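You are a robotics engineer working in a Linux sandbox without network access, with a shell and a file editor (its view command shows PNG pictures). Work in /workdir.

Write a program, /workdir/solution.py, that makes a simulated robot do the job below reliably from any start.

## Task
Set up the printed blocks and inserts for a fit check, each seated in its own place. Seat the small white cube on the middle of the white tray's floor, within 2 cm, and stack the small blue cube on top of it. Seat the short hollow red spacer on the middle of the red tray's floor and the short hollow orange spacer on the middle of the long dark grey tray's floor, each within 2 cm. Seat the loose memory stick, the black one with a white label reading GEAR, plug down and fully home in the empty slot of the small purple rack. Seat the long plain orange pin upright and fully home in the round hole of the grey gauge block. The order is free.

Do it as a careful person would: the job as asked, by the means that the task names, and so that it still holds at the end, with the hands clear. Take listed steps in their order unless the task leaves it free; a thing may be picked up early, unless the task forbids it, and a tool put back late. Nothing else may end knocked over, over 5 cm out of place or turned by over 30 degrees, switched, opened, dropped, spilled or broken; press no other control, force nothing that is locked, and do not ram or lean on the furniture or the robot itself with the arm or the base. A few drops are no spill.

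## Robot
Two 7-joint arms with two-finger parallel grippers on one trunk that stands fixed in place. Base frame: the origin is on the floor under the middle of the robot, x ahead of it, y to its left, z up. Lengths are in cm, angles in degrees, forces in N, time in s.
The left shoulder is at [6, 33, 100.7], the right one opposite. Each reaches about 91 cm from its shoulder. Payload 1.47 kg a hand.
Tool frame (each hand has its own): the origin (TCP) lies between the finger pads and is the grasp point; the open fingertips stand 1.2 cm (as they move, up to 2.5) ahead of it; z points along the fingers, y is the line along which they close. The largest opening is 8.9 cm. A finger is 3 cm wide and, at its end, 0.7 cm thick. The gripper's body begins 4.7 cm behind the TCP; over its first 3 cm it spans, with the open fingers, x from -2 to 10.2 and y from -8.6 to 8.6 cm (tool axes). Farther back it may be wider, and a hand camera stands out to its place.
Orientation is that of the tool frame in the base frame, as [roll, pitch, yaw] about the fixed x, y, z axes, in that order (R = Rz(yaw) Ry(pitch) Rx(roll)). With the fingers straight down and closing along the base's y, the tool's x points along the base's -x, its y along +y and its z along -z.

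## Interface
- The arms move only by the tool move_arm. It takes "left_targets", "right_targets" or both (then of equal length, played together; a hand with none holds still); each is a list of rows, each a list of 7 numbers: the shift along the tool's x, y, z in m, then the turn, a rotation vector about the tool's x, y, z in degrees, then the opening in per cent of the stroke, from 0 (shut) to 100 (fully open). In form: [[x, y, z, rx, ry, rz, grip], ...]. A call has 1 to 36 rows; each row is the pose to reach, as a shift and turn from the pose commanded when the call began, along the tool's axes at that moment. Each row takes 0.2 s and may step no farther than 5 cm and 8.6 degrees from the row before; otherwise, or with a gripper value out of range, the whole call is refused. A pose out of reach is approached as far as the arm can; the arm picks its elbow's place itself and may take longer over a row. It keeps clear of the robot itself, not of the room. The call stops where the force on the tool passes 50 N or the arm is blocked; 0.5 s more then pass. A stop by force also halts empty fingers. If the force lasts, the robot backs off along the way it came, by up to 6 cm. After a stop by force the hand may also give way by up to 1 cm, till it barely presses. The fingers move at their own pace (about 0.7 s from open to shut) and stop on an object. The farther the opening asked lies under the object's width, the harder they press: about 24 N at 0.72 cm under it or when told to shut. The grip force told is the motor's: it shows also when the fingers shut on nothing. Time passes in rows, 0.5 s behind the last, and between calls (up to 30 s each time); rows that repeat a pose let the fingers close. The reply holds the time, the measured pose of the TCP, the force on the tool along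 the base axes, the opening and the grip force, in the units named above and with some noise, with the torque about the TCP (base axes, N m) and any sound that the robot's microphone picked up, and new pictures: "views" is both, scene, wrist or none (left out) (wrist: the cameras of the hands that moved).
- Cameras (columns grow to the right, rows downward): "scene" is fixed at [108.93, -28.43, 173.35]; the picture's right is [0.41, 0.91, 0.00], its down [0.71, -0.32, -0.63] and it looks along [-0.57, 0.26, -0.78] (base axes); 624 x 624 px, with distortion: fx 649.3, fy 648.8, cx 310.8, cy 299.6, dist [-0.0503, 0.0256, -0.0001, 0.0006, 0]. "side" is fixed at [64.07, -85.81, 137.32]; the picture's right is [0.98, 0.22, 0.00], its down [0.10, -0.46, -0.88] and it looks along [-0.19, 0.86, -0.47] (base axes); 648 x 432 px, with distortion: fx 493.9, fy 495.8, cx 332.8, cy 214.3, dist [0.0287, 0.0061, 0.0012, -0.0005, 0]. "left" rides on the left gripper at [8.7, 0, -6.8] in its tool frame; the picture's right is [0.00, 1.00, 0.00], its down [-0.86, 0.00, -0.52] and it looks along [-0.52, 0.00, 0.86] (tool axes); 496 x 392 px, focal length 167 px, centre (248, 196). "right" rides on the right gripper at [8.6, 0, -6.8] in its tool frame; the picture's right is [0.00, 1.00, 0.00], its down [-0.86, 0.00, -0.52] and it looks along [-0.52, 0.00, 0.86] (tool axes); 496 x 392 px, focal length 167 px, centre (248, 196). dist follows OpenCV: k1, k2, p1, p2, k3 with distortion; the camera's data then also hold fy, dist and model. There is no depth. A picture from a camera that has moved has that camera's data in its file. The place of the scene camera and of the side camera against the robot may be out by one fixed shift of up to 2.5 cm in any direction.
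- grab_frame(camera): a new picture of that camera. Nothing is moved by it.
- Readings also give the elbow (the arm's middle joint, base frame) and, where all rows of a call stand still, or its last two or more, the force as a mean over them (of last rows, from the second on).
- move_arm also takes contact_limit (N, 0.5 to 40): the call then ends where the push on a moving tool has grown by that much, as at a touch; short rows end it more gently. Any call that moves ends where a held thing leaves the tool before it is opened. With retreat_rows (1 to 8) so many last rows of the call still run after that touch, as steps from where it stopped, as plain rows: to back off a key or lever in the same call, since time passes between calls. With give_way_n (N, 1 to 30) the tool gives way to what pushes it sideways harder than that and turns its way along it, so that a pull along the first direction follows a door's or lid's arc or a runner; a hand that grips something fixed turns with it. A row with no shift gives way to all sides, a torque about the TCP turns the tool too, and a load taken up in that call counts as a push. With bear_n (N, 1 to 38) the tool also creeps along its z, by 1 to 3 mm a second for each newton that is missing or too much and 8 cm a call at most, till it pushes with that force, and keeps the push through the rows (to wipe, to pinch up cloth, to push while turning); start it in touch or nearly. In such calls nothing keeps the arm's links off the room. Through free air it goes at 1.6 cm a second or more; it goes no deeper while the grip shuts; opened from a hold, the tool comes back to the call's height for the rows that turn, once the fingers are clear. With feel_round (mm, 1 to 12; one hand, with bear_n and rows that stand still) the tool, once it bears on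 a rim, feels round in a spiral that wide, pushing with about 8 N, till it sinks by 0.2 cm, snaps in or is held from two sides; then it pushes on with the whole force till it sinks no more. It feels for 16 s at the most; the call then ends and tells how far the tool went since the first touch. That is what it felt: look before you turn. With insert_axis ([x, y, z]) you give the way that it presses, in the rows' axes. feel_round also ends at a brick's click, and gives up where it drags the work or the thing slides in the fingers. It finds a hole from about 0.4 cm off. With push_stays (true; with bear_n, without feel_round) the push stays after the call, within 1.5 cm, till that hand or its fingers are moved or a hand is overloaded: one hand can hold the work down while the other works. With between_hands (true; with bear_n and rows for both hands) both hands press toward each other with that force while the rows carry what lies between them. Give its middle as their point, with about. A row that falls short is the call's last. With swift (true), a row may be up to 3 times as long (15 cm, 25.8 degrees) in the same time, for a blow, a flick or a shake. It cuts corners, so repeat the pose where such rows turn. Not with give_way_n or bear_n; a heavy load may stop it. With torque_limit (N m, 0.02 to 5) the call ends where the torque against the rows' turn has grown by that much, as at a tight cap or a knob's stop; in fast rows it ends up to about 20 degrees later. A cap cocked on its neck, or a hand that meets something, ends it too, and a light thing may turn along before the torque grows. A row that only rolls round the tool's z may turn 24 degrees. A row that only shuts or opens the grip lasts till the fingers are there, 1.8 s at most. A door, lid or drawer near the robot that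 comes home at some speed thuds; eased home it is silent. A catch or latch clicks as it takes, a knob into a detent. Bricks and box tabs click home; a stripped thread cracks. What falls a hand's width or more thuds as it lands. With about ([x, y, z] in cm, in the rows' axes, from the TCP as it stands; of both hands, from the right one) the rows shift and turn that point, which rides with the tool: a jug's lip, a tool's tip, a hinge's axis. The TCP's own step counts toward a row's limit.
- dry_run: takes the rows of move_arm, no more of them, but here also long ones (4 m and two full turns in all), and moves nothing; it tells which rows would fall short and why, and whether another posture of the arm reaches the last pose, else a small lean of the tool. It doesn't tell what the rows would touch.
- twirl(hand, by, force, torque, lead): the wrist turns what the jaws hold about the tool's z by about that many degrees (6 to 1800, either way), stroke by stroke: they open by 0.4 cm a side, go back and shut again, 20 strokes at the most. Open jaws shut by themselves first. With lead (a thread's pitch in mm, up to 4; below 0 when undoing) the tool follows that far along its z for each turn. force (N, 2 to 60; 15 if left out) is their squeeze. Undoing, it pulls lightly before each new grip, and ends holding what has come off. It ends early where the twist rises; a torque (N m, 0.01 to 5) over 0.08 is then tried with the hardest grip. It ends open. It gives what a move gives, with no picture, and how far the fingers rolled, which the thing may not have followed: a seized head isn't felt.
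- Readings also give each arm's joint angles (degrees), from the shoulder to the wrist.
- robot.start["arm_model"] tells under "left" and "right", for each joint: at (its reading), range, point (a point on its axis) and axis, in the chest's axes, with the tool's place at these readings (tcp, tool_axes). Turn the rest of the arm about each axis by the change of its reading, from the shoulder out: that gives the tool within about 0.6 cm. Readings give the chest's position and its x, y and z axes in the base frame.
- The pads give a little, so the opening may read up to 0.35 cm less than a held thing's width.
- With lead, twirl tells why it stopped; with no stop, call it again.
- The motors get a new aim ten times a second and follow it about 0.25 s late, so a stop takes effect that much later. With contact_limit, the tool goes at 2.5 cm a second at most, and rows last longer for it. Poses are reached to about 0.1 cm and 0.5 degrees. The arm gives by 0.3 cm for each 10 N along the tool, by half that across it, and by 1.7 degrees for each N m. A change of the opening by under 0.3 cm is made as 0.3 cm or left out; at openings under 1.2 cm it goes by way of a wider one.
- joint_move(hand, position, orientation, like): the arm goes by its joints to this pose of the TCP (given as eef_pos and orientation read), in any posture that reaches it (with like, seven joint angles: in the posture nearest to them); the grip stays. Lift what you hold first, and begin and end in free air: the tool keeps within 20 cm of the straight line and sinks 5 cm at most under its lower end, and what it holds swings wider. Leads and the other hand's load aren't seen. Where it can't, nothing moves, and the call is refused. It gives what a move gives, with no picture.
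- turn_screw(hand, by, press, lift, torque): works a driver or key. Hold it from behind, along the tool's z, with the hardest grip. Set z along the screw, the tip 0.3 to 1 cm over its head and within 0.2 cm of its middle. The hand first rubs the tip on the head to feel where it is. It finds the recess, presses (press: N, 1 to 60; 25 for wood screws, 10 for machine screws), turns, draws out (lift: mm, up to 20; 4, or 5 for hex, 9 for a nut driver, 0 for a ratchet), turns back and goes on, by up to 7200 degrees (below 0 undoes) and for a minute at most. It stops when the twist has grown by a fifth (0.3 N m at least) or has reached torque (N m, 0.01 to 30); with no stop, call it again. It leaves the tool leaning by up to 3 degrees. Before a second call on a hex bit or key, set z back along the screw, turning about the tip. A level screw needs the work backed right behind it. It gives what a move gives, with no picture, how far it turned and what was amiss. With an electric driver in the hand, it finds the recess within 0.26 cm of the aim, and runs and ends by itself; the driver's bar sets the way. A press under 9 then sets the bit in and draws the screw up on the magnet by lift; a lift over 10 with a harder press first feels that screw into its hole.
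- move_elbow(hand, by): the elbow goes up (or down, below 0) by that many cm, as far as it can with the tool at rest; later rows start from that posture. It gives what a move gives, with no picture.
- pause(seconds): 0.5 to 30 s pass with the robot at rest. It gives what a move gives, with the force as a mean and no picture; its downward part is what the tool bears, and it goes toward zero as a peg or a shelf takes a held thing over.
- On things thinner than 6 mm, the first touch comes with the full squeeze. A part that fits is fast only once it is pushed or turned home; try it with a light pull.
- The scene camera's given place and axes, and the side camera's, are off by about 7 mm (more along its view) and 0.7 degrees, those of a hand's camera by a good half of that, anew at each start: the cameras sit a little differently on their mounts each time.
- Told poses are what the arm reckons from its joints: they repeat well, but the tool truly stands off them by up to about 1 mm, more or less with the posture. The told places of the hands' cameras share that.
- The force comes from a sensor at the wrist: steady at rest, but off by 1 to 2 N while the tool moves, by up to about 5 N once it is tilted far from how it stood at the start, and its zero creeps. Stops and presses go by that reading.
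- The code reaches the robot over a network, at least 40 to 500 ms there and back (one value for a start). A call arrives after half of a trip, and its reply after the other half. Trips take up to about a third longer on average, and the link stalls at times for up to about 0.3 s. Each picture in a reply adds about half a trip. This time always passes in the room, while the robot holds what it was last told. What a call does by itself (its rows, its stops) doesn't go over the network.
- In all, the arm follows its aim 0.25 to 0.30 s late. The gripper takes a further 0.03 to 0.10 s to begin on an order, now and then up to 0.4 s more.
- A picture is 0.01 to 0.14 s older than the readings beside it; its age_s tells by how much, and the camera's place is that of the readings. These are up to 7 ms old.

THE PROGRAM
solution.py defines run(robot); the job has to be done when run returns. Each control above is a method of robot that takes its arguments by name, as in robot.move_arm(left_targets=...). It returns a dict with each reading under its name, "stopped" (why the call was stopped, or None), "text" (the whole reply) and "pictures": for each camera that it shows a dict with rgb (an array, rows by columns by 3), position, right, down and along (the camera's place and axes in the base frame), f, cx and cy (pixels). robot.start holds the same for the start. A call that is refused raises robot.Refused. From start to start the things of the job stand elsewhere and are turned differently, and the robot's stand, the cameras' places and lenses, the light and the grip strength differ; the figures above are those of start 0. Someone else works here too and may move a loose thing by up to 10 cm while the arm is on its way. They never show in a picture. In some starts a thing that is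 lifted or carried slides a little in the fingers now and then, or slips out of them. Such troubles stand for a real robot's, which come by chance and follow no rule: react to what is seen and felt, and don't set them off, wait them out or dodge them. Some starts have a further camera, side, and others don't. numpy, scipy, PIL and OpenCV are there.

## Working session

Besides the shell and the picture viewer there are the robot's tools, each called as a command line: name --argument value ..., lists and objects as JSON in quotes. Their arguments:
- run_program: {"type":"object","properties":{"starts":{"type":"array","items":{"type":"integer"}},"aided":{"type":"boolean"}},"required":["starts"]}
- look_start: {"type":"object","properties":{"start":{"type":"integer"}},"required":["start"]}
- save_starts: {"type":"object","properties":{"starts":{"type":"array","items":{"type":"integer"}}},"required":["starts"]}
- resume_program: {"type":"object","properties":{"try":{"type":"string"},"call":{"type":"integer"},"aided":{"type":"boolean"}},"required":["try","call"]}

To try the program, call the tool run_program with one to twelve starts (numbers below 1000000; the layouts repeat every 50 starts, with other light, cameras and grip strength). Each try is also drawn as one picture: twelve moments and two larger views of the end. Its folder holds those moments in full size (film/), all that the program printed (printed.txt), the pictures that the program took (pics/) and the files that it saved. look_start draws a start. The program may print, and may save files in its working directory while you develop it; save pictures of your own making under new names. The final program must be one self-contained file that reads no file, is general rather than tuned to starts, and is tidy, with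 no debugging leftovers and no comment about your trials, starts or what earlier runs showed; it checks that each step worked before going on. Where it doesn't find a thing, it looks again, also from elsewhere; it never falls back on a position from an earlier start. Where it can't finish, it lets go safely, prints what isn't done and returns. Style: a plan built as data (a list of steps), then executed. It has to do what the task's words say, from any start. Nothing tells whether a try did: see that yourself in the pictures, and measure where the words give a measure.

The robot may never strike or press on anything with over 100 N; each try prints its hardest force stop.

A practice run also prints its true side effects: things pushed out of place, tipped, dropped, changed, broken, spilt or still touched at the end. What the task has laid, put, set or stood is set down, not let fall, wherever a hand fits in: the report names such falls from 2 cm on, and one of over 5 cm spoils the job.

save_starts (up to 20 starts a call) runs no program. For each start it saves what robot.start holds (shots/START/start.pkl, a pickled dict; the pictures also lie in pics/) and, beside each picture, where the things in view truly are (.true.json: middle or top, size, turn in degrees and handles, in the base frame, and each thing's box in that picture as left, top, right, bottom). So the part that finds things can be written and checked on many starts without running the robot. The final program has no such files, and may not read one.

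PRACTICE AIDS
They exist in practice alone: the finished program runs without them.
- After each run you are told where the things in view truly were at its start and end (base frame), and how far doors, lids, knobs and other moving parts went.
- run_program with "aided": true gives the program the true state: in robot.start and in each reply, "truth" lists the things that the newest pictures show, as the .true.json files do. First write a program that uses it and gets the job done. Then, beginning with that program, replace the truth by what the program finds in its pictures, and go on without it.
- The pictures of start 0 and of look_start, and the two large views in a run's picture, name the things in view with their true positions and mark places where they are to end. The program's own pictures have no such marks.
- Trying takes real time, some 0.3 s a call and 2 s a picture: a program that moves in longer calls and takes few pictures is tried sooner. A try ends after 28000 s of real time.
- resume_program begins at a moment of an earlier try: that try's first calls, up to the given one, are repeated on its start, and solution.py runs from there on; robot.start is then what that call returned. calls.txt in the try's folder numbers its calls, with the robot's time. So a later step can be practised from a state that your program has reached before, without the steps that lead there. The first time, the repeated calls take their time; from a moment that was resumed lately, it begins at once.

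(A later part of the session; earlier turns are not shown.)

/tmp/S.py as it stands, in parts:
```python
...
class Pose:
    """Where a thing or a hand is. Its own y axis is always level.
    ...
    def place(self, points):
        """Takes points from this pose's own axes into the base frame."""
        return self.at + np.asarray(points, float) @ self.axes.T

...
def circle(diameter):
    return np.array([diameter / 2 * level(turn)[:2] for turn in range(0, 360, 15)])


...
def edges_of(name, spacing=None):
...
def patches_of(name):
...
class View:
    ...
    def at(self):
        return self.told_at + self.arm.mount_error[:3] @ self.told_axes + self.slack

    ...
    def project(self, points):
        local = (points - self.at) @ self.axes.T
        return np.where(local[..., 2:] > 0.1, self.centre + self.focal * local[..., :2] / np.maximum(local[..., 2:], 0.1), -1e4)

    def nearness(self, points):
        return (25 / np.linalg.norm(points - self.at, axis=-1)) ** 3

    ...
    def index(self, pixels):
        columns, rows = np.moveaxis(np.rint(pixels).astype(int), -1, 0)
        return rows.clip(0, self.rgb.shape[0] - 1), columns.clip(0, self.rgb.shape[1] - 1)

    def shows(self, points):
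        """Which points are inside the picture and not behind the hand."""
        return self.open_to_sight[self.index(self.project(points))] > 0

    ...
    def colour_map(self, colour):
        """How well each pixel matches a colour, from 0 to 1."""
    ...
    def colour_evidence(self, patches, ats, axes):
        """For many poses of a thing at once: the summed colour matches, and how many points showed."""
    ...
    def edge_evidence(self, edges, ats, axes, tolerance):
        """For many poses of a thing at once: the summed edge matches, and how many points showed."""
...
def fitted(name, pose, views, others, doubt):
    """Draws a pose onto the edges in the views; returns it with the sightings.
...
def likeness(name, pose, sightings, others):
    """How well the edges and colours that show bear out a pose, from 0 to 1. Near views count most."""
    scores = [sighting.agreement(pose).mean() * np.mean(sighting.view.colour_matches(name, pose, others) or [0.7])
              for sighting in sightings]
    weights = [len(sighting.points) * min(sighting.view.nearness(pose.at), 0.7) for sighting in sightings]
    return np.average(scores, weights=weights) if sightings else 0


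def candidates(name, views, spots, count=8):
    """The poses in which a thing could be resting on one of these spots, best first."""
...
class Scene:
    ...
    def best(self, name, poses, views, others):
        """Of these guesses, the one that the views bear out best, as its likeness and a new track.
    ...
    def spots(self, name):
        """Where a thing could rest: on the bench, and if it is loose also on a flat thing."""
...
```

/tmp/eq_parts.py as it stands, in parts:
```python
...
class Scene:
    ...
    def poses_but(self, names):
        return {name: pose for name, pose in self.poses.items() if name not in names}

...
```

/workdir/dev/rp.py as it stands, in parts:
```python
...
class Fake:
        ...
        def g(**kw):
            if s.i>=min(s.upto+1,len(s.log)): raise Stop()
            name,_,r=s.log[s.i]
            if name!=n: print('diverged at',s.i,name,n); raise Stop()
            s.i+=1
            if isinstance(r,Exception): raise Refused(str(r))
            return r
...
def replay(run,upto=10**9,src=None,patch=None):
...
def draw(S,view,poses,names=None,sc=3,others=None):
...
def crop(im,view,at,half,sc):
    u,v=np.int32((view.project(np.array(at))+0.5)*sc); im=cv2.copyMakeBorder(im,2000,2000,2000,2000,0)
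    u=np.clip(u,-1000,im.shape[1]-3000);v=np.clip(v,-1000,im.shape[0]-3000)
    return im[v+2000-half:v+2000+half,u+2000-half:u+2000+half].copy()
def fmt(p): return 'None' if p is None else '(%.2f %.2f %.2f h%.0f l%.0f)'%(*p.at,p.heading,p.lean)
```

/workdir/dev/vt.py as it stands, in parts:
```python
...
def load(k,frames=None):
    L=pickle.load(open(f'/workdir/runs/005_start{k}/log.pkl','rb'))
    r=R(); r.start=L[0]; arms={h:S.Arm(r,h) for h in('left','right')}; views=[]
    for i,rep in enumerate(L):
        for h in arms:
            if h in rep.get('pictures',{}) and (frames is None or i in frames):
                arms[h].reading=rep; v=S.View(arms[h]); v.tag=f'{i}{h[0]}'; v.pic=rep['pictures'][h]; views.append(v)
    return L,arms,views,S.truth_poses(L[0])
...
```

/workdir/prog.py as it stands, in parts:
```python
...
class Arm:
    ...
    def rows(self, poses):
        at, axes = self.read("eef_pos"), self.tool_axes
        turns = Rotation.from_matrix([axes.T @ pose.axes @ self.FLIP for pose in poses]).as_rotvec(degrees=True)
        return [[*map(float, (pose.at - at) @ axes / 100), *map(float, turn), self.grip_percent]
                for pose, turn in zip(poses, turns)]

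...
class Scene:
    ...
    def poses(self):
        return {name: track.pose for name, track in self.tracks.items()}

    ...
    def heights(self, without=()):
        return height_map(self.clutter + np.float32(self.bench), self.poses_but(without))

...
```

View /workdir/runs/024_start22/film.png

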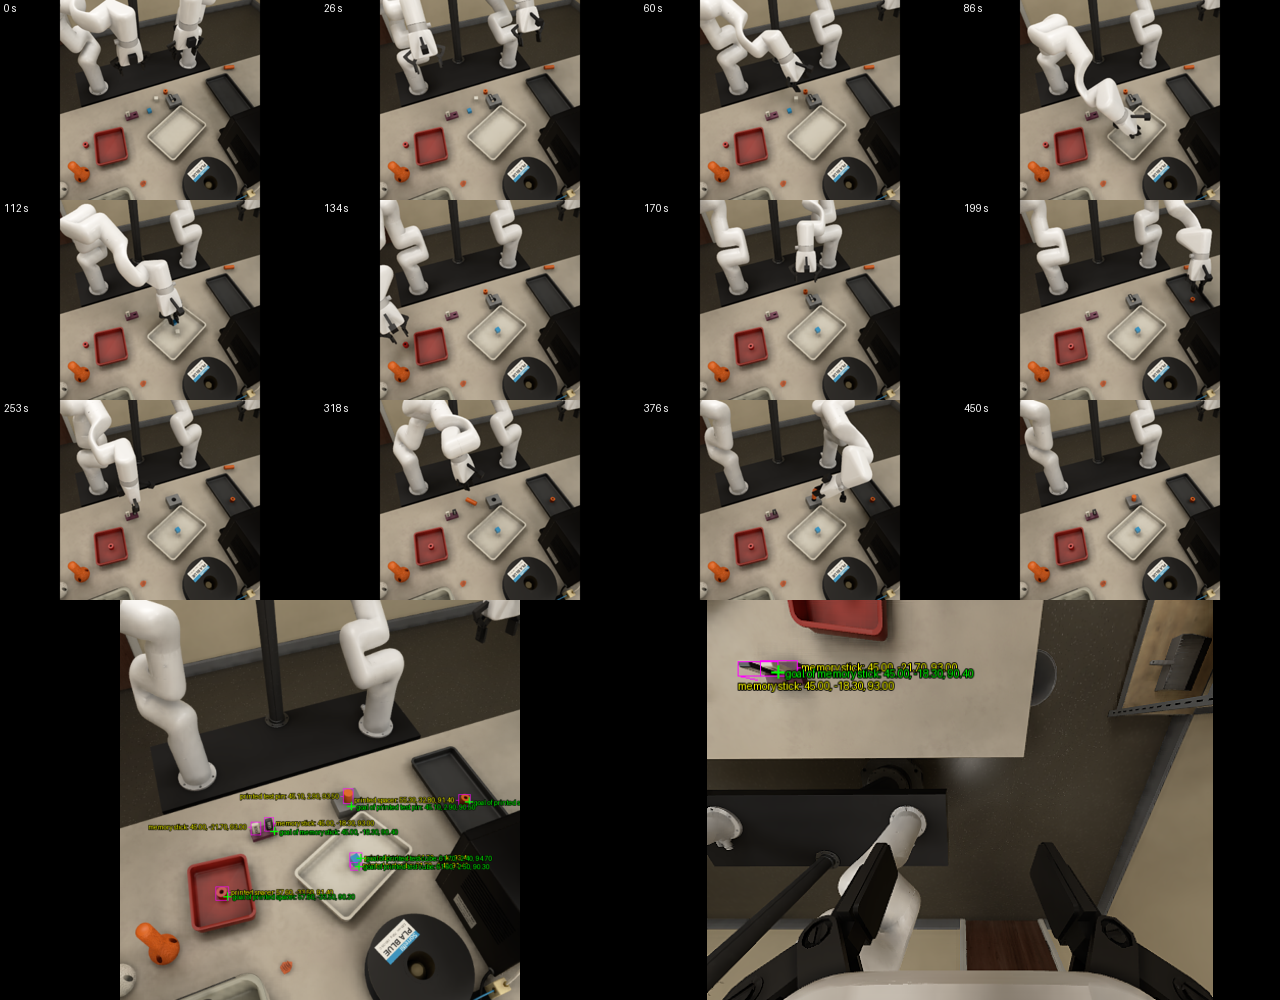

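```bash
cd /workdir && cat dev/calls.py; python3 dev/calls.py runs/024_start22 129 173 | cut -c1-230; echo; python3 dev/calls.py runs/024_start28 56 72 | cut -c1-230
```

```text
"""calls.py run a b"""
import pickle,sys
L=pickle.load(open(sys.argv[1]+'/log.pkl','rb'))
for i in range(int(sys.argv[2]),min(len(L),int(sys.argv[3])+1)):
    n,kw,r=L[i]
    if isinstance(r,Exception): print(i,n,r); continue
    if n=='dry_run': print(i,n,list(kw)[0][0],len(list(kw.values())[0]),r['text'][:150].replace('\n',' | ').replace(' (1 is at the shoulder)','').replace('hand would fall short',''))
    else:
        h='left' if 'left_targets' in kw or kw.get('hand')=='left' else 'right'
        print(i,n[0],h[0],r[h+'_eef_pos'],[round(a) for a in r[h+'_orientation']],[round(a) for a in r[h+'_joint angles']],r[h+'_grip_width'],(r['stopped'] or '')[:70])
129 dry_run r 27 every row is in reach
130 dry_run r 27 every row is in reach
131 m r [32.85, 41.98, 99.77] [-180, -50, 75] [49, 42, 26, 80, -30, 13, 12] 8.89 
132 m r [32.89, 41.96, 99.79] [-180, -50, 75] [49, 42, 26, 80, -30, 13, 12] 8.89 
133 dry_run r 18 every row is in reach
134 m r [32.77, 41.98, 99.76] [-180, -50, 75] [50, 42, 26, 80, -30, 12, 13] 3.8 
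135 m r [32.72, 41.97, 92.72] [-180, -50, 76] [53, 47, 20, 82, -33, 5, 16] 3.8 stopped in row 32 (right hand): the force on the tool changed by as mu
136 m r [32.81, 41.89, 92.87] [180, -50, 75] [53, 47, 19, 82, -33, 4, 17] 3.8 
137 m r [32.79, 41.9, 92.89] [180, -50, 75] [53, 47, 19, 82, -33, 4, 17] 2.39 
138 m r [32.75, 41.93, 94.19] [180, -50, 75] [53, 46, 20, 82, -32, 5, 16] 2.39 
139 dry_run r 15 every row is in reach
140 m r [33.72, 6.11, 98.09] [180, 0, 64] [66, 34, -19, 69, -169, -79, 163] 2.39 
141 m r [37.23, 2.65, 100.81] [-180, 0, 18] [85, 53, -82, 72, -127, -95, 175] 2.39 
142 m r [37.24, 2.64, 100.81] [-180, 0, 18] [85, 53, -82, 72, -127, -95, 175] 2.39 
143 m r [37.19, 2.55, 101.14] [-180, 0, 18] [85, 52, -82, 72, -128, -95, 176] 2.39 
144 m r [37.2, 2.56, 101.13] [-180, 0, 18] [85, 52, -82, 72, -128, -95, 176] 2.39 
145 m r [37.14, 2.43, 101.41] [-180, 0, 18] [85, 52, -83, 72, -128, -95, 176] 2.39 
146 m r [37.15, 2.44, 101.4] [-180, 0, 18] [85, 52, -83, 72, -128, -95, 176] 2.39 
147 m r [37.14, 2.35, 101.71] [180, -1, 19] [85, 52, -83, 72, -128, -95, 175] 2.39 
148 m r [37.14, 2.35, 101.71] [180, -1, 19] [85, 52, -83, 72, -128, -95, 175] 2.39 
149 m r [39.33, -8.59, 97.3] [-180, -15, 36] [106, 31, -95, 112, -137, -62, 140] 2.39 
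150 m r [39.36, -8.55, 95.93] [180, -15, 36] [106, 32, -94, 114, -136, -60, 139] 2.39 stopped in row 18 (right hand): the force on the tool changed by as mu
151 m r [39.36, -8.55, 95.93] [180, -15, 36] [106, 32, -94, 114, -136, -60, 139] 2.96 
152 m r [39.44, -8.58, 104.92] [180, -16, 36] [106, 32, -100, 101, -140, -73, 144] 2.96 
153 m r [39.41, -8.55, 104.93] [180, -15, 36] [106, 32, -100, 101, -140, -73, 144] 8.89 
154 dry_run r 6 every row is in reach
155 m r [35.72, 2.61, 102.77] [-180, -30, 42] [127, 35, -105, 110, -129, -57, 144] 8.89 
156 m r [35.72, 2.59, 102.76] [-180, -30, 42] [127, 35, -105, 110, -129, -57, 144] 8.89 
157 dry_run r 9 every row is in reach
158 m r [39.14, -17.29, 102.63] [180, -30, 36] [138, 28, -140, 129, -135, -55, 122] 8.89 
159 m r [39.15, -17.3, 102.65] [180, -30, 36] [137, 28, -139, 129, -135, -55, 122] 8.89 
160 dry_run r 7 every row is in reach
161 m r [30.88, -6.08, 102.71] [180, -30, 36] [146, 45, -131, 130, -128, -60, 139] 8.89 
162 m r [30.89, -6.11, 102.7] [180, -30, 36] [146, 45, -131, 130, -128, -60, 139] 8.89 
163 m r [27.36, -51.06, 119.68] [-180, -10, 1] [126, 10, -175, 88, -171, -95, 132] 8.89 
164 dry_run r 9 every row is in reach
165 m r [31.11, -7.21, 102.55] [180, -30, 36] [136, 53, -131, 133, -120, -69, 129] 8.89 
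166 m r [31.12, -7.23, 102.56] [180, -30, 36] [136, 53, -131, 133, -120, -69, 129] 8.89 
167 dry_run r 6 every row is in reach
168 m r [35.68, 2.64, 102.71] [-180, -30, 43] [121, 48, -110, 112, -115, -67, 134] 8.89 
169 m r [35.69, 2.63, 102.71] [-180, -30, 43] [122, 48, -110, 112, -115, -67, 134] 8.89 
170 m r [27.01, -51.19, 119.82] [180, -10, 0] [126, 10, -175, 88, -171, -95, 132] 8.89 
171 joint_move it found no way there; nothing moved
172 dry_run l 25 every row is in reach
173 dry_run l 25 every row is in reach

56 m r [62.76, -3.71, 102.39] [-180, -15, 30] [14, 21, 16, 86, -6, 59, 1] 8.88 
57 m r [62.76, -3.71, 102.4] [-180, -15, 30] [14, 21, 16, 86, -6, 59, 1] 8.88 
58 dry_run r 28 every row is in reach
59 dry_run r 28 every row is in reach
60 m r [62.68, -3.81, 120.4] [-180, -15, 30] [23, 40, 13, 24, -9, 101, -1] 8.88 
61 dry_run r 10 every row is in reach
62 m r [50.64, -33.28, 102.8] [180, -30, -8] [-1, -26, 2, 143, -7, 33, 14] 8.88 
63 m r [50.65, -33.26, 102.82] [180, -30, -8] [-1, -26, 2, 143, -7, 33, 14] 8.88 
64 dry_run r 26 every row is in reach
65 dry_run r 26 every row is in reach
66 m r [56.35, -40.68, 122.56] [180, -30, 43] [9, -3, -28, 86, 25, 83, -62] 8.88 
67 m r [56.34, -40.69, 122.56] [180, -30, 43] [9, -3, -28, 86, 25, 83, -62] 8.88 
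68 dry_run r 23 every row is in reach
69 m r [56.43, -40.69, 122.57] [180, -30, 43] [9, -3, -28, 85, 25, 83, -63] 4.56 
70 m r [56.32, -40.62, 104.67] [-180, -30, 43] [9, -6, -26, 117, 28, 57, -74] 4.56 
71 m r [56.43, -40.62, 93.2] [180, -30, 43] [9, 2, -26, 127, 41, 43, -88] 4.56 
72 m r [56.44, -40.63, 93.23] [180, -30, 43] [9, 2, -26, 127, 41, 43, -88] 2.4 
```

```bash
cd /workdir && sed -n '/^1[5-9][0-9]/p;/^2[0-4][0-9]/p' runs/024_start21/trace.txt; echo; sed -n '/^1[6-9][0-9]/p;/^2[0-3][0-9]/p' runs/024_start28/trace.txt; echo; sed -n '/check stick/,$p' runs/024_start25/trace.txt | head -16
```

```text
151 check stick 0.78/0.68 (50.01 -18.32 92.97 h-7 l0) n=1
155 lower right None
160 check stick 0.67/0.58 (49.92 -18.36 92.98 h-1 l0) n=1
160 route pin none
162 route pin none
162 relay pin None
162 blocker pin None
162 MISHAP perform no grip on the pin suits
165 check pin 0.00/0.53 None n=0
168 check gauge 0.66/0.66 (50.01 2.93 91.72 h-0 l0) n=9
171 check stick 0.71/0.61 (49.91 -18.36 92.98 h-1 l0) n=2
171 check rack 0.66/0.67 (49.98 -20.06 90.67 h0 l0) n=8
175 check orange spacer 0.83/0.86 (63.37 32.71 91.31 h327 l0) n=2
175 check dark tray 0.91/0.91 (63.39 32.72 91.21 h5 l0) n=7
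179 check red spacer 0.87/0.85 (68.20 -29.67 91.31 h332 l0) n=2
179 check red tray 0.91/0.91 (68.18 -29.67 91.71 h3 l0) n=10
182 check blue cube 0.80/0.80 (67.20 -6.04 93.31 h680 l0) n=2
182 check white cube  (67.18 -5.99 91.31 h425 l0) n=2
185 check white cube  (67.18 -5.99 91.31 h425 l0) n=2
185 check white tray 0.91/0.91 (67.10 -6.07 91.46 h169 l0) n=10
198 discover bench 90.03 gauge:0.66
205 discover bench 90.01 pin:0.83
210 check pin 0.79/0.81 (45.19 28.87 93.00 h-10 l0) n=6
213 lower left None
215 take pin left (44.83 28.93 96.30 h-10 l15) hold (-0.50 0.00 -3.28 h0 l-15) play 1.1
217 MISHAP bring stopped in row 14 (left hand): the held thing left the tool; the commanded pose is now the measured one
224 check gauge 0.68/0.71 (50.00 2.94 91.74 h0 l0) n=8
230 find pin 0.84 (45.98 14.95 92.99 h-13 l0) n=2
234 check pin 0.79/0.79 (45.99 14.96 92.99 h-11 l0) n=3
237 lower left None
239 take pin left (45.66 15.12 96.29 h-26 l15) hold (-0.50 0.00 -3.28 h0 l-15) play 1.1
242 check gauge 0.75/0.61 (49.99 2.94 91.75 h0 l0) n=9
244 bring (49.99 2.94 93.50 h330 l0) hand (49.68 3.12 96.81 h-30 l15) bench 90.00
245 lower left 3.0
247 lower left 0.02

161 check stick 0.75/0.64 (45.02 -13.30 92.99 h-3 l0) n=1
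167 check pin 0.83/0.83 (57.23 16.95 92.98 h-17 l0) n=7
170 lower left None
172 take pin left (56.88 17.06 96.28 h-17 l15) hold (-0.50 0.00 -3.28 h0 l-15) play 1.1
174 MISHAP bring stopped in row 5 (left hand): the held thing left the tool; the commanded pose is now the measured one
181 check gauge 0.65/0.70 (45.02 7.94 91.73 h-0 l0) n=8
187 find pin 0.77 (55.24 13.94 91.18 h57 l90) n=2
187 route pin none
188 route pin none
189 relay pin (46.40 -3.60 91.18 h0 l90)
192 check pin 0.81/0.81 (55.23 13.93 91.18 h57 l90) n=3
195 lower right -0.37
197 MISHAP take the fingers did not close on the pin
203 check gauge 0.73/0.73 (45.02 7.94 91.73 h0 l0) n=9
209 find pin 0.80 (64.81 21.05 91.18 h162 l90) n=2
214 check pin 0.81/0.81 (64.81 21.04 91.18 h161 l90) n=3
217 lower left -0.24
220 take pin left (61.61 22.12 92.93 h-19 l50) hold (0.83 0.00 -3.72 h0 l40) play 1.1
223 check gauge 0.63/0.63 (45.00 7.94 91.75 h0 l0) n=10
225 bring (45.00 7.94 93.50 h30 l0) hand (46.52 8.81 96.88 h30 l-40) bench 90.00
227 lower left 0.09
228 lower left -0.01
232 check pin 0.83/0.60 (45.22 8.08 93.51 h43 l0) n=1
235 check pin 0.84/0.64 (45.09 8.00 93.49 h40 l0) n=2
235 check gauge 0.74/0.73 (45.00 7.94 91.74 h0 l0) n=11
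238 check stick 0.59/0.52 (45.00 -13.34 93.00 h-4 l0) n=2
238 check rack 0.48/0.49 (44.98 -15.04 90.69 h-0 l0) n=8

103 check stick 0.82/0.83 (44.08 6.95 94.16 h0 l90) n=8
106 lower right None
109 take stick right (41.80 6.94 96.72 h0 l50) hold (-0.49 0.00 -3.39 h0 l40) play 1.1
112 hold_seen stick (-0.49 0.00 -3.39 h0 l40) -> (-0.62 0.00 -3.28 h0 l40)
112 check rack 0.46/0.44 (45.14 -15.12 90.82 h-3 l0) n=1
114 bring (45.23 -13.43 93.12 h-3 l0) hand (47.81 -13.57 95.24 h-3 l-40) bench 90.12
116 lower right 0.88
119 lower right -0.14
120 lower right 0.0
124 check stick 0.68/0.58 (45.33 -13.54 93.07 h-3 l0) n=1
128 lower right None
133 check stick 0.73/0.63 (45.39 -13.35 93.11 h-4 l0) n=1
139 check pin 0.84/0.84 (40.48 -4.14 93.05 h-12 l0) n=8
142 lower left None
144 take pin left (40.21 -3.89 96.35 h-42 l15) hold (-0.50 0.00 -3.28 h0 l-15) play 1.1
147 check gauge 0.78/0.79 (44.96 7.93 91.79 h-0 l0) n=8
```

```bash
cd /workdir && head -24 runs/024_start25/trace.txt; echo; head -8 runs/024_start21/trace.txt; echo; head -4 runs/024_start28/trace.txt; python3 dev/calls.py runs/024_start28 72 78 | cut -c1-200; cat dev/show.py
```

```text
13 discover bench 90.31 white tray:0.87 red tray:0.87 dark tray:0.89 gauge:0.67 rack:0.63
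20 discover bench 90.28 pin:0.81 stick:0.66 white cube:0.60 blue cube:0.68 red spacer:0.84 orange spacer:0.81
24 check white cube 0.91/0.92 (34.75 14.16 91.28 h70 l0) n=8
27 lower right None
29 take white cube right (34.50 13.51 93.50 h70 l30) hold (-0.50 0.00 -2.27 h0 l-30) play 1.1
32 check white tray 0.62/0.31 (58.53 5.33 91.85 h173 l0) n=9
34 bring (58.53 5.33 91.70 h428 l0) hand (58.26 4.68 93.91 h68 l30) bench 90.35
35 lower right 0.02
39 check white cube 0.87/0.87 (58.57 5.18 91.72 h427 l0) n=1
43 check blue cube 0.73/0.74 (54.51 -11.55 91.37 h14 l0) n=8
46 lower right None
48 take blue cube right (53.84 -11.73 93.58 h14 l30) hold (-0.50 0.00 -2.27 h0 l-30) play 1.1
51 check white cube 0.95/0.96 (58.57 5.18 91.72 h427 l0) n=2
53 bring (58.57 5.18 93.72 h742 l0) hand (57.92 4.91 95.94 h22 l30) bench 90.37
54 lower right 0.07
58 check blue cube 0.83/0.83 (58.62 5.17 93.72 h741 l0) n=1
62 check red spacer 0.83/0.82 (39.59 -20.16 91.37 h16 l0) n=7
65 lower right None
67 take red spacer right (39.25 -20.77 93.59 h61 l30) hold (-0.50 0.00 -2.27 h0 l-30) play 1.1
70 check red tray 0.84/0.79 (65.31 -30.36 92.06 h95 l0) n=7
72 bring (65.31 -30.36 91.66 h365 l0) hand (64.62 -30.42 93.88 h5 l30) bench 90.31
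73 lower right 0.15
77 check red spacer 0.79/0.80 (65.47 -30.47 91.66 h365 l0) n=1
82 check orange spacer 0.92/0.90 (34.33 -10.52 91.31 h-40 l0) n=6

13 discover bench 90.23 white tray:0.77 red tray:0.83 dark tray:0.83 gauge:0.60 rack:0.71
20 discover bench 90.18 pin:0.41 stick:0.61 white cube:0.67 blue cube:0.74 red spacer:0.88 orange spacer:0.83
23 discover bench 90.11 pin:0.51
27 check white cube 0.88/0.88 (38.87 5.14 91.09 h71 l0) n=8
30 lower right None
32 take white cube right (38.65 4.48 93.31 h71 l30) hold (-0.50 0.00 -2.27 h0 l-30) play 1.1
35 check white tray 0.77/0.66 (67.07 -6.08 91.57 h169 l0) n=9
37 bring (67.07 -6.08 91.42 h424 l0) hand (66.77 -6.71 93.63 h64 l30) bench 90.07

13 discover bench 90.03 white tray:0.85 red tray:0.89 dark tray:0.79 gauge:0.68 rack:0.74
20 discover bench 89.96 pin:0.82 stick:0.68 white cube:0.68 blue cube:0.69 red spacer:0.78 orange spacer:0.81
24 check white cube 0.83/0.83 (34.44 14.67 90.95 h-36 l0) n=8
27 lower right None
72 m r [56.44, -40.63, 93.23] [180, -30, 43] [9, 2, -26, 127, 41, 43, -88] 2.4 
73 m r [56.42, -40.61, 94.52] [180, -30, 43] [9, 0, -26, 126, 39, 44, -86] 2.4 
74 dry_run r 14 every row is in reach
75 m r [55.15, -35.19, 114.62] [-180, -30, 44] [14, -12, -24, 108, 21, 67, -60] 0.96 stopped in row 21 (right hand): the held thing left the tool; the comm
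76 m r [55.16, -35.19, 114.62] [-180, -30, 44] [14, -12, -24, 108, 21, 67, -60] 0.96 
77 m r [55.15, -35.19, 114.62] [-180, -30, 44] [14, -12, -24, 108, 21, 67, -60] 1.57 
78 m r [55.16, -35.19, 114.62] [-180, -30, 44] [14, -12, -24, 108, 21, 67, -60] 1.57 
"""show.py run:call[:name] ... -> g.png: raw picture of that call, whole, plus a zoom on the named thing with truth overlay"""
import sys; sys.path.insert(0,'/workdir/dev')
from rp import *
import glob
exec(open('/workdir/parts/a_geometry.py').read()); exec(open('/workdir/parts/c_truth.py').read().split('class Scene')[0])
tiles=[]
for a in sys.argv[1:]:
    run,call,*nm=a.split(':'); d=sorted(glob.glob(f'/workdir/runs/*_start{run}'))[-1] if '_' not in run else '/workdir/runs/'+run
    log=pickle.load(open(d+'/log.pkl','rb')); i=int(call)
    while not log[i][2].get('pictures'): i-=1
    pic=list(log[i][2]['pictures'].values())[0]; im=np.ascontiguousarray(pic['rgb'][:,:,::-1]).astype(np.uint8)
    cv2.putText(im,a,(5,385),0,0.5,(0,255,0),1); tiles.append(im)
n=2 if len(tiles)<5 else 3
tiles+=[tiles[0]*0]*(-len(tiles)%n)
cv2.imwrite('/workdir/g.png',np.vstack([np.hstack(tiles[i:i+n]) for i in range(0,len(tiles),n)]))
```

```bash
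cd /workdir && cat > dev/carry.py <<'EOF'
"""carry.py runs : highest TCP while gripping, per grip"""
import sys,pickle,numpy as np
from scipy.spatial.transform import Rotation as Ro
for d in sys.argv[1:]:
    L=pickle.load(open(d+'/log.pkl','rb')); rd=L[0][2]; out=[]; cur=None; top=0
    for i,(n,kw,r) in enumerate(L):
        if n!='move_arm' or isinstance(r,Exception): continue
        h='left' if 'left_targets' in kw else 'right'; rows=np.array(kw[h+'_targets'])
        R=Ro.from_euler('xyz',rd[h+'_orientation'],degrees=True).as_matrix()
        z=(rd[h+'_eef_pos']+100*rows[:,:3]@R.T)[:,2].max()
        if rd[h+'_grasp_force']>8 and rows[0,6]<30: cur=max(cur or 0,z)
        elif cur: out.append(cur); cur=None
        top=max(top,z); rd=r
    print(d[5:],' '.join('%.0f'%z for z in out),'| top %.0f'%top)
EOF
python3 dev/carry.py runs/024_* runs/023_* runs/015_*
cat > dev/cmap.py <<'EOF'
"""cmap.py run call [run call ...] -> g.png clutter maps"""
import sys; sys.path.insert(0,'/workdir/dev')
from rp import *
T=[]
src=None
args=sys.argv[1:]
if args[0]=='new': src='prog.py'; args=args[1:]
for run,call in zip(args[::2],args[1::2]):
    S,job,log=replay('runs/'+run,int(call),src=src); sc=job.scene
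    h=(sc.heights()-sc.bench); im=cv2.applyColorMap(np.uint8(np.clip(np.sqrt(h.clip(0)/30),0,1)*255),cv2.COLORMAP_JET); im[sc.top==0]//=2
    im=np.ascontiguousarray(im[::-1,::-1]); cv2.putText(im,run,(5,440),0,0.6,(255,255,255),1); T.append(im)
    print(run,{n:fmt(p) for n,p in sc.poses.items()})
cv2.imwrite('g.png',np.vstack(T))
EOF
python3 dev/cmap.py 024_start28 22 024_start21 25
```

```text
024_start20 98 98 98 97 103 102 | top 124
024_start21 99 98 98 106 102 102 102 | top 120
024_start22 98 98 98 98 102 106 102 | top 120
024_start23 98 98 98 100 102 102 | top 123
024_start24 98 98 98 101 102 102 | top 123
024_start25 99 98 98 100 102 102 | top 125
024_start26 99 98 98 100 97 102 98 102 | top 122
024_start27 99 97 98 99 102 102 | top 120
024_start28 99 97 117 98 98 102 102 102 | top 123
024_start29 99 98 98 97 103 102 | top 123
023_start150 98 98 98 101 102 102 | top 120
023_start151 99 98 98 101 102 102 | top 121
023_start152 99 97 97 98 98 97 102 102 | top 120
023_start153 99 98 98 97 101 95 102 102 | top 124
023_start154 99 98 98 98 97 102 102 | top 120
023_start155 99 100 98 100 102 102 | top 124
023_start157 99 97 98 99 102 102 | top 123
023_start158 99 98 98 100 101 97 102 102 | top 120
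015_start110 100 100 119 99 105 103 102 | top 123
015_start111 99 98 98 100 102 102 | top 121
015_start112 99 98 98 99 102 102 | top 120
015_start113 99 97 98 100 102 102 | top 121
015_start114 100 98 98 100 102 102 | top 121
015_start115 98 97 98 100 102 102 | top 122
015_start116 101 98 98 97 102 102 | top 123
015_start117 99 97 98 100 102 102 | top 120
024_start28 {'white tray': '(63.03 -3.57 91.46 h-0 l0)', 'red tray': '(56.50 -25.46 91.71 h91 l0)', 'dark tray': '(47.12 45.38 91.21 h45 l0)', 'gauge': '(45.04 7.93 91.71 h-0 l0)', 'rack': '(45.01 -15.05 90.66 h-0 l0)', 'pin': '(57.24 16.93 92.96 h-18 l0)', 'stick': '(44.16 6.97 93.86 h0 l90)', 'white cube': '(34.44 14.68 90.96 h-36 l0)', 'blue cube': '(51.14 -14.47 90.96 h65 l0)', 'red spacer': '(56.94 -40.20 90.96 h-46 l0)', 'orange spacer': '(37.43 3.67 90.96 h8 l0)'}
024_start21 {'white tray': '(67.05 -6.08 91.61 h169 l0)', 'red tray': '(68.14 -29.68 91.86 h3 l0)', 'dark tray': '(63.34 32.70 91.36 h5 l0)', 'gauge': '(49.97 2.91 91.86 h-0 l0)', 'rack': '(49.95 -20.08 90.81 h0 l0)', 'stick': '(49.10 1.95 94.01 h0 l90)', 'white cube': '(38.87 5.14 91.11 h71 l0)', 'blue cube': '(53.87 -9.17 91.11 h42 l0)', 'red spacer': '(49.45 -46.61 91.11 h-8 l0)', 'orange spacer': '(37.95 -7.16 91.11 h23 l0)', 'pin': '(74.12 -47.82 93.11 h2 l0)'}
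```

View /workdir/g.png

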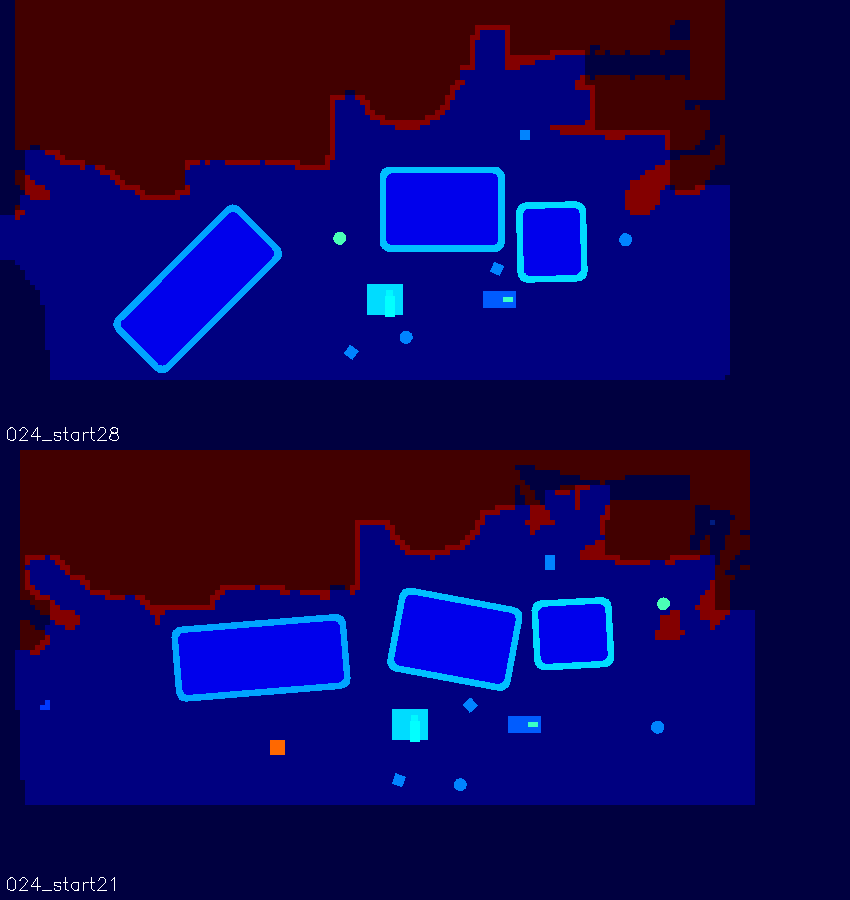

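```bash
cd /workdir && cat > /tmp/d21.py <<'EOF'
import sys; sys.path.insert(0,'/workdir/dev')
from rp import *
S,job,log=replay('runs/024_start21',19); sc=job.scene
views=S.VIEWS[2:]
print([v.call for v in views])
true=S.Pose(np.array([45.2,28.9,sc.bench+3]),0,0)
others=sc.poses_but(['pin'])
print('true',sc.best('pin',[true],views,others)[0])
c=S.candidates('pin',views,sc.spots('pin'),count=20)
for p in c: print(fmt(p), '%.2f'%sc.best('pin',[p],views,others)[0])
T=[]
for v in views:
    im=np.ascontiguousarray(v.raw[:,:,::-1]).astype(np.uint8); u=v.project(true.at); print(v.call,u,v.shows(true.at[None]))
    cv2.circle(im,tuple(np.int32(u)),25,(0,255,0),1); T.append(im)
T+=[T[0]*0]*(-len(T)%3)
cv2.imwrite('g.png',np.vstack([np.hstack(T[i:i+3]) for i in range(0,len(T),3)]))
EOF
python3 /tmp/d21.py
```

```text
[2, 4, 6, 8, 10, 12, 16, 19]
true 0.8311681451452129
(69.60 -46.40 93.18 h0 l0) 0.41
(69.20 -45.20 91.38 h152 l90) 0.17
(70.80 -46.40 91.38 h152 l90) 0.32
(69.20 -46.00 91.38 h12 l90) 0.30
(68.80 -45.60 93.18 h0 l0) 0.39
(68.00 -45.60 91.38 h175 l90) 0.23
(69.60 -46.40 91.38 h128 l90) 0.26
(69.60 -46.40 91.38 h163 l90) 0.26
(67.60 -45.60 91.38 h47 l90) 0.29
(66.40 -46.80 93.18 h0 l0) 0.34
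(67.60 -44.80 93.18 h0 l0) 0.26
(70.40 -45.20 91.38 h140 l90) 0.27
(69.20 -46.00 91.38 h93 l90) 0.24
(67.60 -45.60 91.38 h82 l90) 0.19
(66.40 -46.40 91.38 h70 l90) 0.26
(44.40 27.20 91.38 h58 l90) 0.15
(63.20 -39.60 93.18 h0 l0) 0.15
(67.60 -44.40 91.38 h152 l90) 0.17
(36.40 -8.80 91.38 h58 l90) 0.07
(65.20 -46.40 93.18 h0 l0) 0.21
2 [313.14 200.65] [ True]
4 [240.3  175.31] [ True]
6 [223.49 177.57] [ True]
8 [491.27 208.99] [ True]
10 [ 258.66 -252.4 ] [False]
12 [ -0.16 180.63] [False]
16 [-154.05   90.93] [False]
19 [51.74 58.41] [ True]
```

View /workdir/g.png

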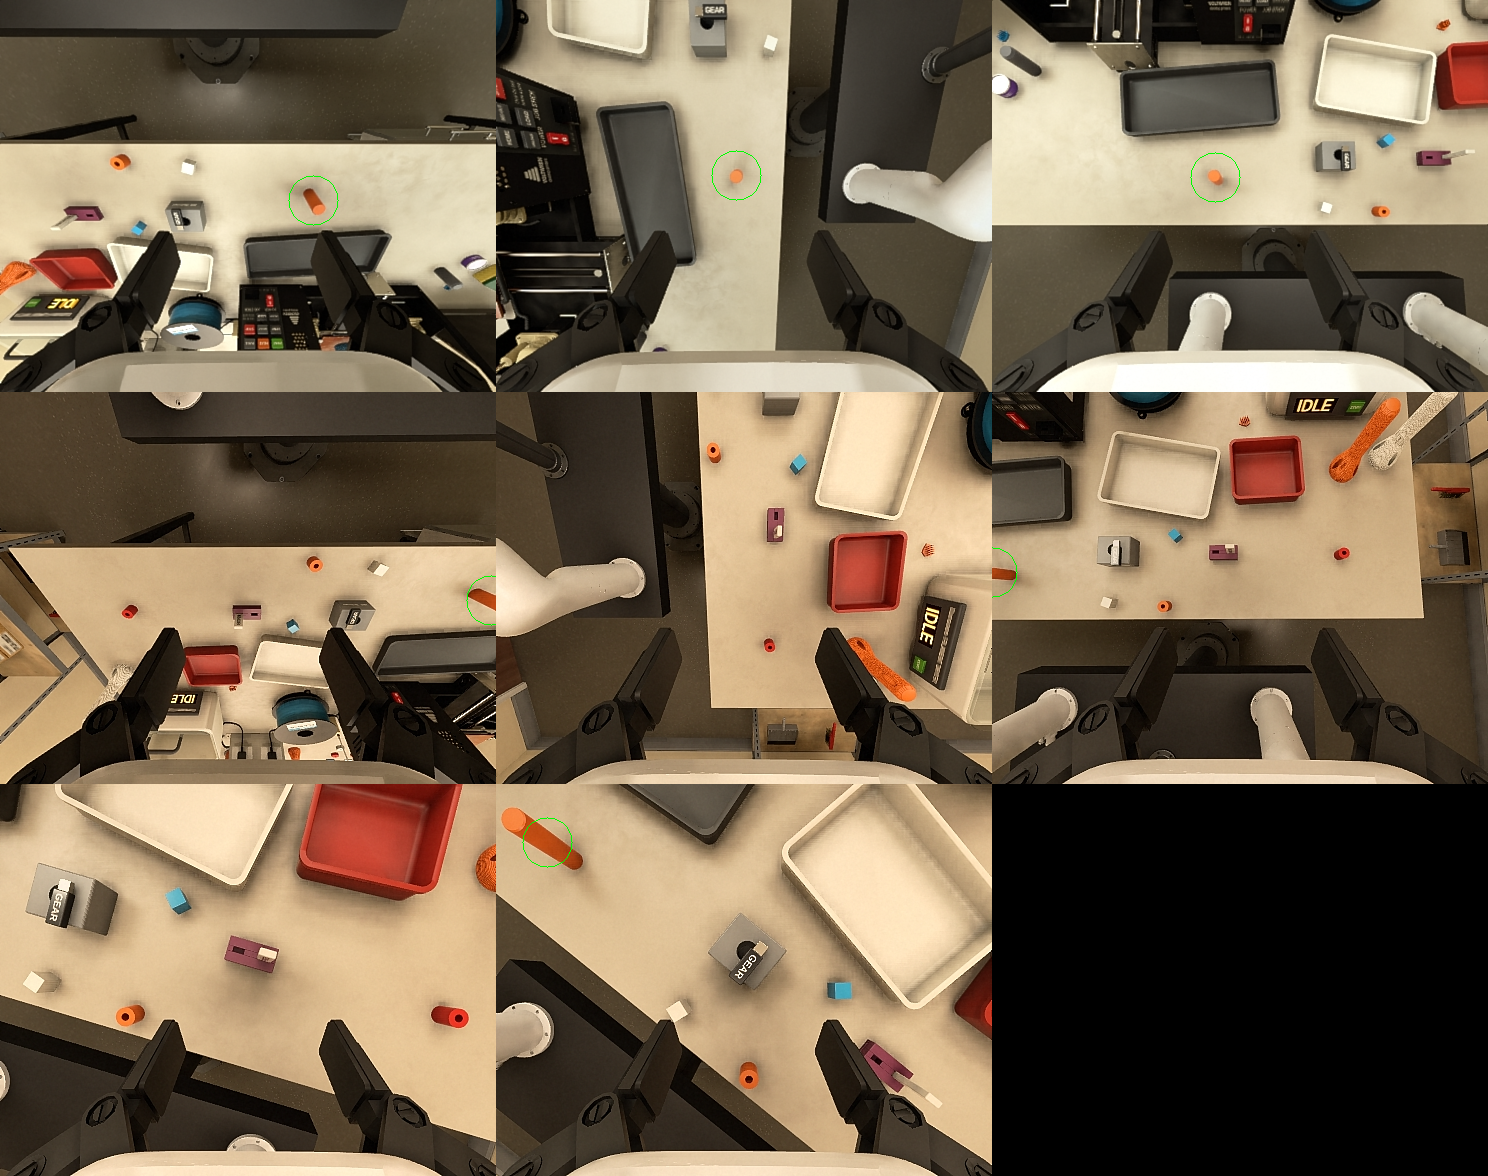

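```bash
cd /workdir && cat > /tmp/d21.py <<'EOF'
import sys; sys.path.insert(0,'/workdir/dev')
from rp import *
S,job,log=replay('runs/024_start21',19); sc=job.scene
views=S.VIEWS[2:]
true=S.Pose(np.array([45.2,28.9,sc.bench+3]),0,0)
for v in views:
    p=true.place([[0,0,3]]); 
    if v.shows(p)[0]:
        rgb=v.rgb[v.index(v.project(p))][0]; r,g,b=np.log((rgb+10)/(v.bench_colour+10)); A,B=r-(g+b)/2,0.866*(g-b)
        print(v.call,rgb,v.bench_colour,'light %.2f chroma %.2f hue %.0f'%(max(r,g,b),np.hypot(A,B),np.degrees(np.arctan2(B,A))),v.colour_map('orange')[v.index(v.project(p))], v.nearness(true.at))
up=[p for p in S.patches_of('pin') if p.normal[2]>0.9]
sp=sc.spots('pin'); sp=sp[np.linalg.norm(sp[:,:2]-true.at[:2],axis=1)<0.5]+[0,0,3]
ax=np.array([np.eye(3)]*len(sp))
print(sp)
t,s=sum(v.colour_evidence(up,sp,ax) for v in views); print(t/(s+0.3))
for spacing in (4,0.75):
    t,s=sum(v.edge_evidence(S.edges_of('pin',spacing),sp,ax,1) for v in views); print(t/(s+1.5),s)
q=np.array([[69.6,-46.4,93.18]]); ax=ax[:1]
t,s=sum(v.colour_evidence(up,q,ax) for v in views); print(t/(s+0.3))
for spacing in (4,0.75):
    t,s=sum(v.edge_evidence(S.edges_of('pin',spacing),q,ax,1) for v in views); print(t/(s+1.5),s)
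EOF
python3 /tmp/d21.py; ls dev shots | head -80
```

```text
2 [245.35 134.14  73.01] [224.27 210.15 174.35] light 0.09 chroma 0.77 hue 25 [1.] 0.36097841889980853
4 [244.84 146.28  78.59] [208.   195.45 163.42] light 0.16 chroma 0.72 hue 29 [1.] 0.3946212791017385
6 [254.72 147.55  75.21] [218.15 203.95 169.26] light 0.15 chroma 0.77 hue 29 [1.] 0.33835490327345685
19 [248.62 134.64  65.89] [212.33 182.16 140.24] light 0.15 chroma 0.72 hue 29 [1.] 0.4009430226934529
[]
dev:
__pycache__
build.sh
build_drop.sh
build_resume.sh
c1.png
calls.py
carry.py
cmap.py
crops.py
drop_tail.py
equiv.py
ev.py
evshow.py
fing.py
g.png
g2.png
grid.py
judge.py
lib.py
m1.png
m2.png
m3.png
mkset.py
mont.py
off1.py
ov.py
resume_tail.py
rp.py
set
show.py
slips.py
sum2.py
sumstarts.py
t1.py
t2.py
t3.py
t4.py
t5.py
t6.py
t7.py
tilts.py
timeline.py
vt.py
wrap_tail.py

shots:
0
1
10
11
12
13
14
15
16
17
18
19
2
3
4
5
6
7
8
9Traceback (most recent call last):
  File "/tmp/d21.py", line 15, in <module>
    t,s=sum(v.colour_evidence(up,sp,ax) for v in views); print(t/(s+0.3))
        ~~~^^^^^^^^^^^^^^^^^^^^^^^^^^^^^^^^^^^^^^^^^^^^
  File "/tmp/d21.py", line 15, in <genexpr>
    t,s=sum(v.colour_evidence(up,sp,ax) for v in views); print(t/(s+0.3))
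            ~~~~~~~~~~~~~~~~~^^^^^^^^^^
  File "/tmp/S.py", line 633, in colour_evidence
    where = self.index(self.project(ats[:, None] + patch.points @ axes.transpose(0, 2, 1)))
                                                                  ~~~~~~~~~~~~~~^^^^^^^^^
ValueError: axes don't match array
```

```bash
cd /workdir && cat > /tmp/d25.py <<'EOF'
import sys; sys.path.insert(0,'/workdir/dev')
from rp import *
S,job,log=replay('runs/024_start25'); sc=job.scene
print([a.mount_error for a in job.arms], sc.bench)
T=[]
for v in S.VIEWS[2:]:
    p=S.Pose(np.array([45,-15,sc.bench+0.7]),0,0)
    if v.shows(p.at[None])[0] and np.linalg.norm(v.at-p.at)<30:
        q,sg=S.fitted('rack',p,[v],{},S.RESTING)
        print(v.call,v.arm.hand,fmt(q),'%.2f'%S.likeness('rack',q,sg,{}),'%.0f'%np.linalg.norm(v.at-p.at))
        if len(T)<12:
            im=crop(draw(S,v,{'rack':p},sc=4),v,p.at,200,4); cv2.putText(im,str(v.call),(5,25),0,0.8,(0,255,0),2); T.append(im)
T+=[T[0]*0]*(-len(T)%4)
cv2.imwrite('g.png',np.vstack([np.hstack(T[i:i+4]) for i in range(0,len(T),4)]))
EOF
python3 /tmp/d25.py; python3 dev/calls.py runs/024_start25 100 134 | cut -c1-170
```

```text
Everything is seated.
[array([-0.17, -0.01,  0.19,  0.01,  0.  ,  0.  ]), array([ 0.02, -0.02,  0.9 , -0.  , -0.01,  0.01])] 90.01423630018841
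16 right (44.96 -15.06 90.71 h-0 l0) 0.81 22
42 right (44.94 -15.05 90.71 h-1 l0) 0.83 23
61 right (44.97 -15.03 90.71 h0 l0) 0.78 20
81 left (45.01 -15.06 90.71 h0 l0) 0.80 21
111 right (44.98 -15.14 90.71 h-3 l0) 0.61 17
123 right (44.91 -15.17 90.71 h-1 l0) 0.53 17
132 right (45.35 -15.07 90.71 h-4 l0) 0.69 20
138 left (45.31 -15.09 90.71 h-4 l0) 0.61 22
155 left (45.30 -15.07 90.71 h-4 l0) 0.57 29
161 left (45.33 -15.06 90.71 h-5 l0) 0.50 24
100 dry_run r 24 every row is in reach
101 m r [41.82, 6.94, 103.64] [180, -50, 0] [-32, -52, 79, 127, 20, 31, 43] 8.88 
102 m r [41.81, 6.97, 103.63] [180, -50, 0] [-32, -52, 79, 127, 20, 31, 43] 8.88 
103 dry_run r 15 every row is in reach
104 m r [41.8, 6.94, 103.74] [180, -50, 1] [-32, -52, 79, 128, 20, 31, 42] 4.0 
105 m r [41.76, 6.96, 96.15] [180, -50, 0] [-36, -53, 90, 132, 24, 22, 47] 4.0 
106 m r [41.83, 6.95, 96.62] [-179, -50, 0] [-36, -53, 89, 132, 24, 22, 46] 4.0 
107 m r [41.84, 6.94, 96.61] [-179, -50, 0] [-36, -53, 89, 132, 24, 22, 46] 1.8 
108 m r [41.81, 6.88, 97.93] [180, -50, 0] [-35, -53, 87, 132, 23, 24, 46] 1.8 
109 dry_run r 11 every row is in reach
110 m r [47.56, -13.24, 102.07] [180, 40, 0] [-130, -43, 124, 64, 36, 129, 2] 1.8 
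111 m r [47.55, -13.23, 102.07] [180, 40, 0] [-130, -43, 124, 64, 36, 129, 2] 1.8 
112 dry_run r 8 every row is in reach
113 m r [47.84, -13.63, 98.28] [-180, 40, -3] [-127, -43, 122, 72, 37, 122, 2] 1.8 
114 m r [47.8, -13.55, 98.22] [-180, 40, -3] [-128, -43, 124, 72, 37, 122, 3] 1.8 
115 m r [47.84, -13.59, 96.12] [180, 40, -3] [-127, -44, 124, 74, 37, 120, 2] 1.8 stopped in row 16 (right hand): the force on the tool changed by as mu
116 m r [47.8, -13.6, 97.51] [-180, 40, -3] [-128, -43, 123, 73, 37, 122, 2] 1.8 
117 m r [47.66, -13.55, 97.51] [-180, 40, -3] [-127, -43, 123, 74, 36, 121, 2] 1.8 
118 m r [47.62, -13.59, 95.1] [-180, 40, -3] [-126, -44, 123, 77, 37, 118, 1] 1.8 stopped in row 27 (right hand): the force on the tool changed by as mu
119 m r [47.63, -13.56, 95.1] [180, 40, -3] [-126, -44, 123, 76, 37, 119, 1] 1.8 stopped in row 7 (right hand): the force on the tool changed by as muc
120 m r [47.59, -13.56, 95.08] [180, 40, -3] [-126, -44, 123, 77, 37, 119, 1] 2.4 
121 m r [47.55, -13.57, 102.12] [180, 40, -3] [-129, -42, 122, 66, 37, 129, 4] 2.4 
122 m r [47.55, -13.54, 102.13] [180, 40, -3] [-129, -42, 122, 66, 37, 129, 4] 8.88 
123 m r [47.55, -13.54, 102.13] [180, 40, -3] [-129, -42, 122, 66, 37, 129, 4] 8.88 
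124 dry_run r 10 every row is in reach
125 m r [45.23, -13.43, 102.55] [180, 0, 87] [-87, 17, 121, 116, -15, 74, -48] 8.88 
126 m r [45.23, -13.43, 102.54] [180, 0, 87] [-87, 17, 121, 116, -15, 74, -48] 4.56 
127 m r [45.23, -13.43, 95.66] [180, 0, 87] [-85, 13, 115, 124, -13, 62, -50] 4.56 
128 m r [45.23, -13.44, 95.65] [180, 0, 87] [-85, 13, 115, 124, -13, 62, -50] 0.8 
129 m r [45.23, -13.44, 95.65] [180, 0, 87] [-85, 13, 115, 124, -13, 62, -50] 4.6 
130 m r [45.23, -13.48, 102.67] [-180, 0, 87] [-87, 16, 120, 115, -15, 74, -48] 4.6 
131 m r [45.22, -13.47, 102.66] [-180, 0, 87] [-87, 16, 120, 115, -15, 74, -48] 8.84 
132 m r [45.22, -13.47, 102.66] [-180, 0, 87] [-87, 16, 120, 115, -15, 74, -48] 8.84 
133 m r [26.83, -51.97, 120.05] [-180, -10, 0] [-145, 59, 149, 110, -31, 111, 1] 8.84 
134 j r [26.8, -52.0, 120.09] [-180, -10, 0] [-10, -42, -20, 112, -9, 98, -28] 8.84 
```

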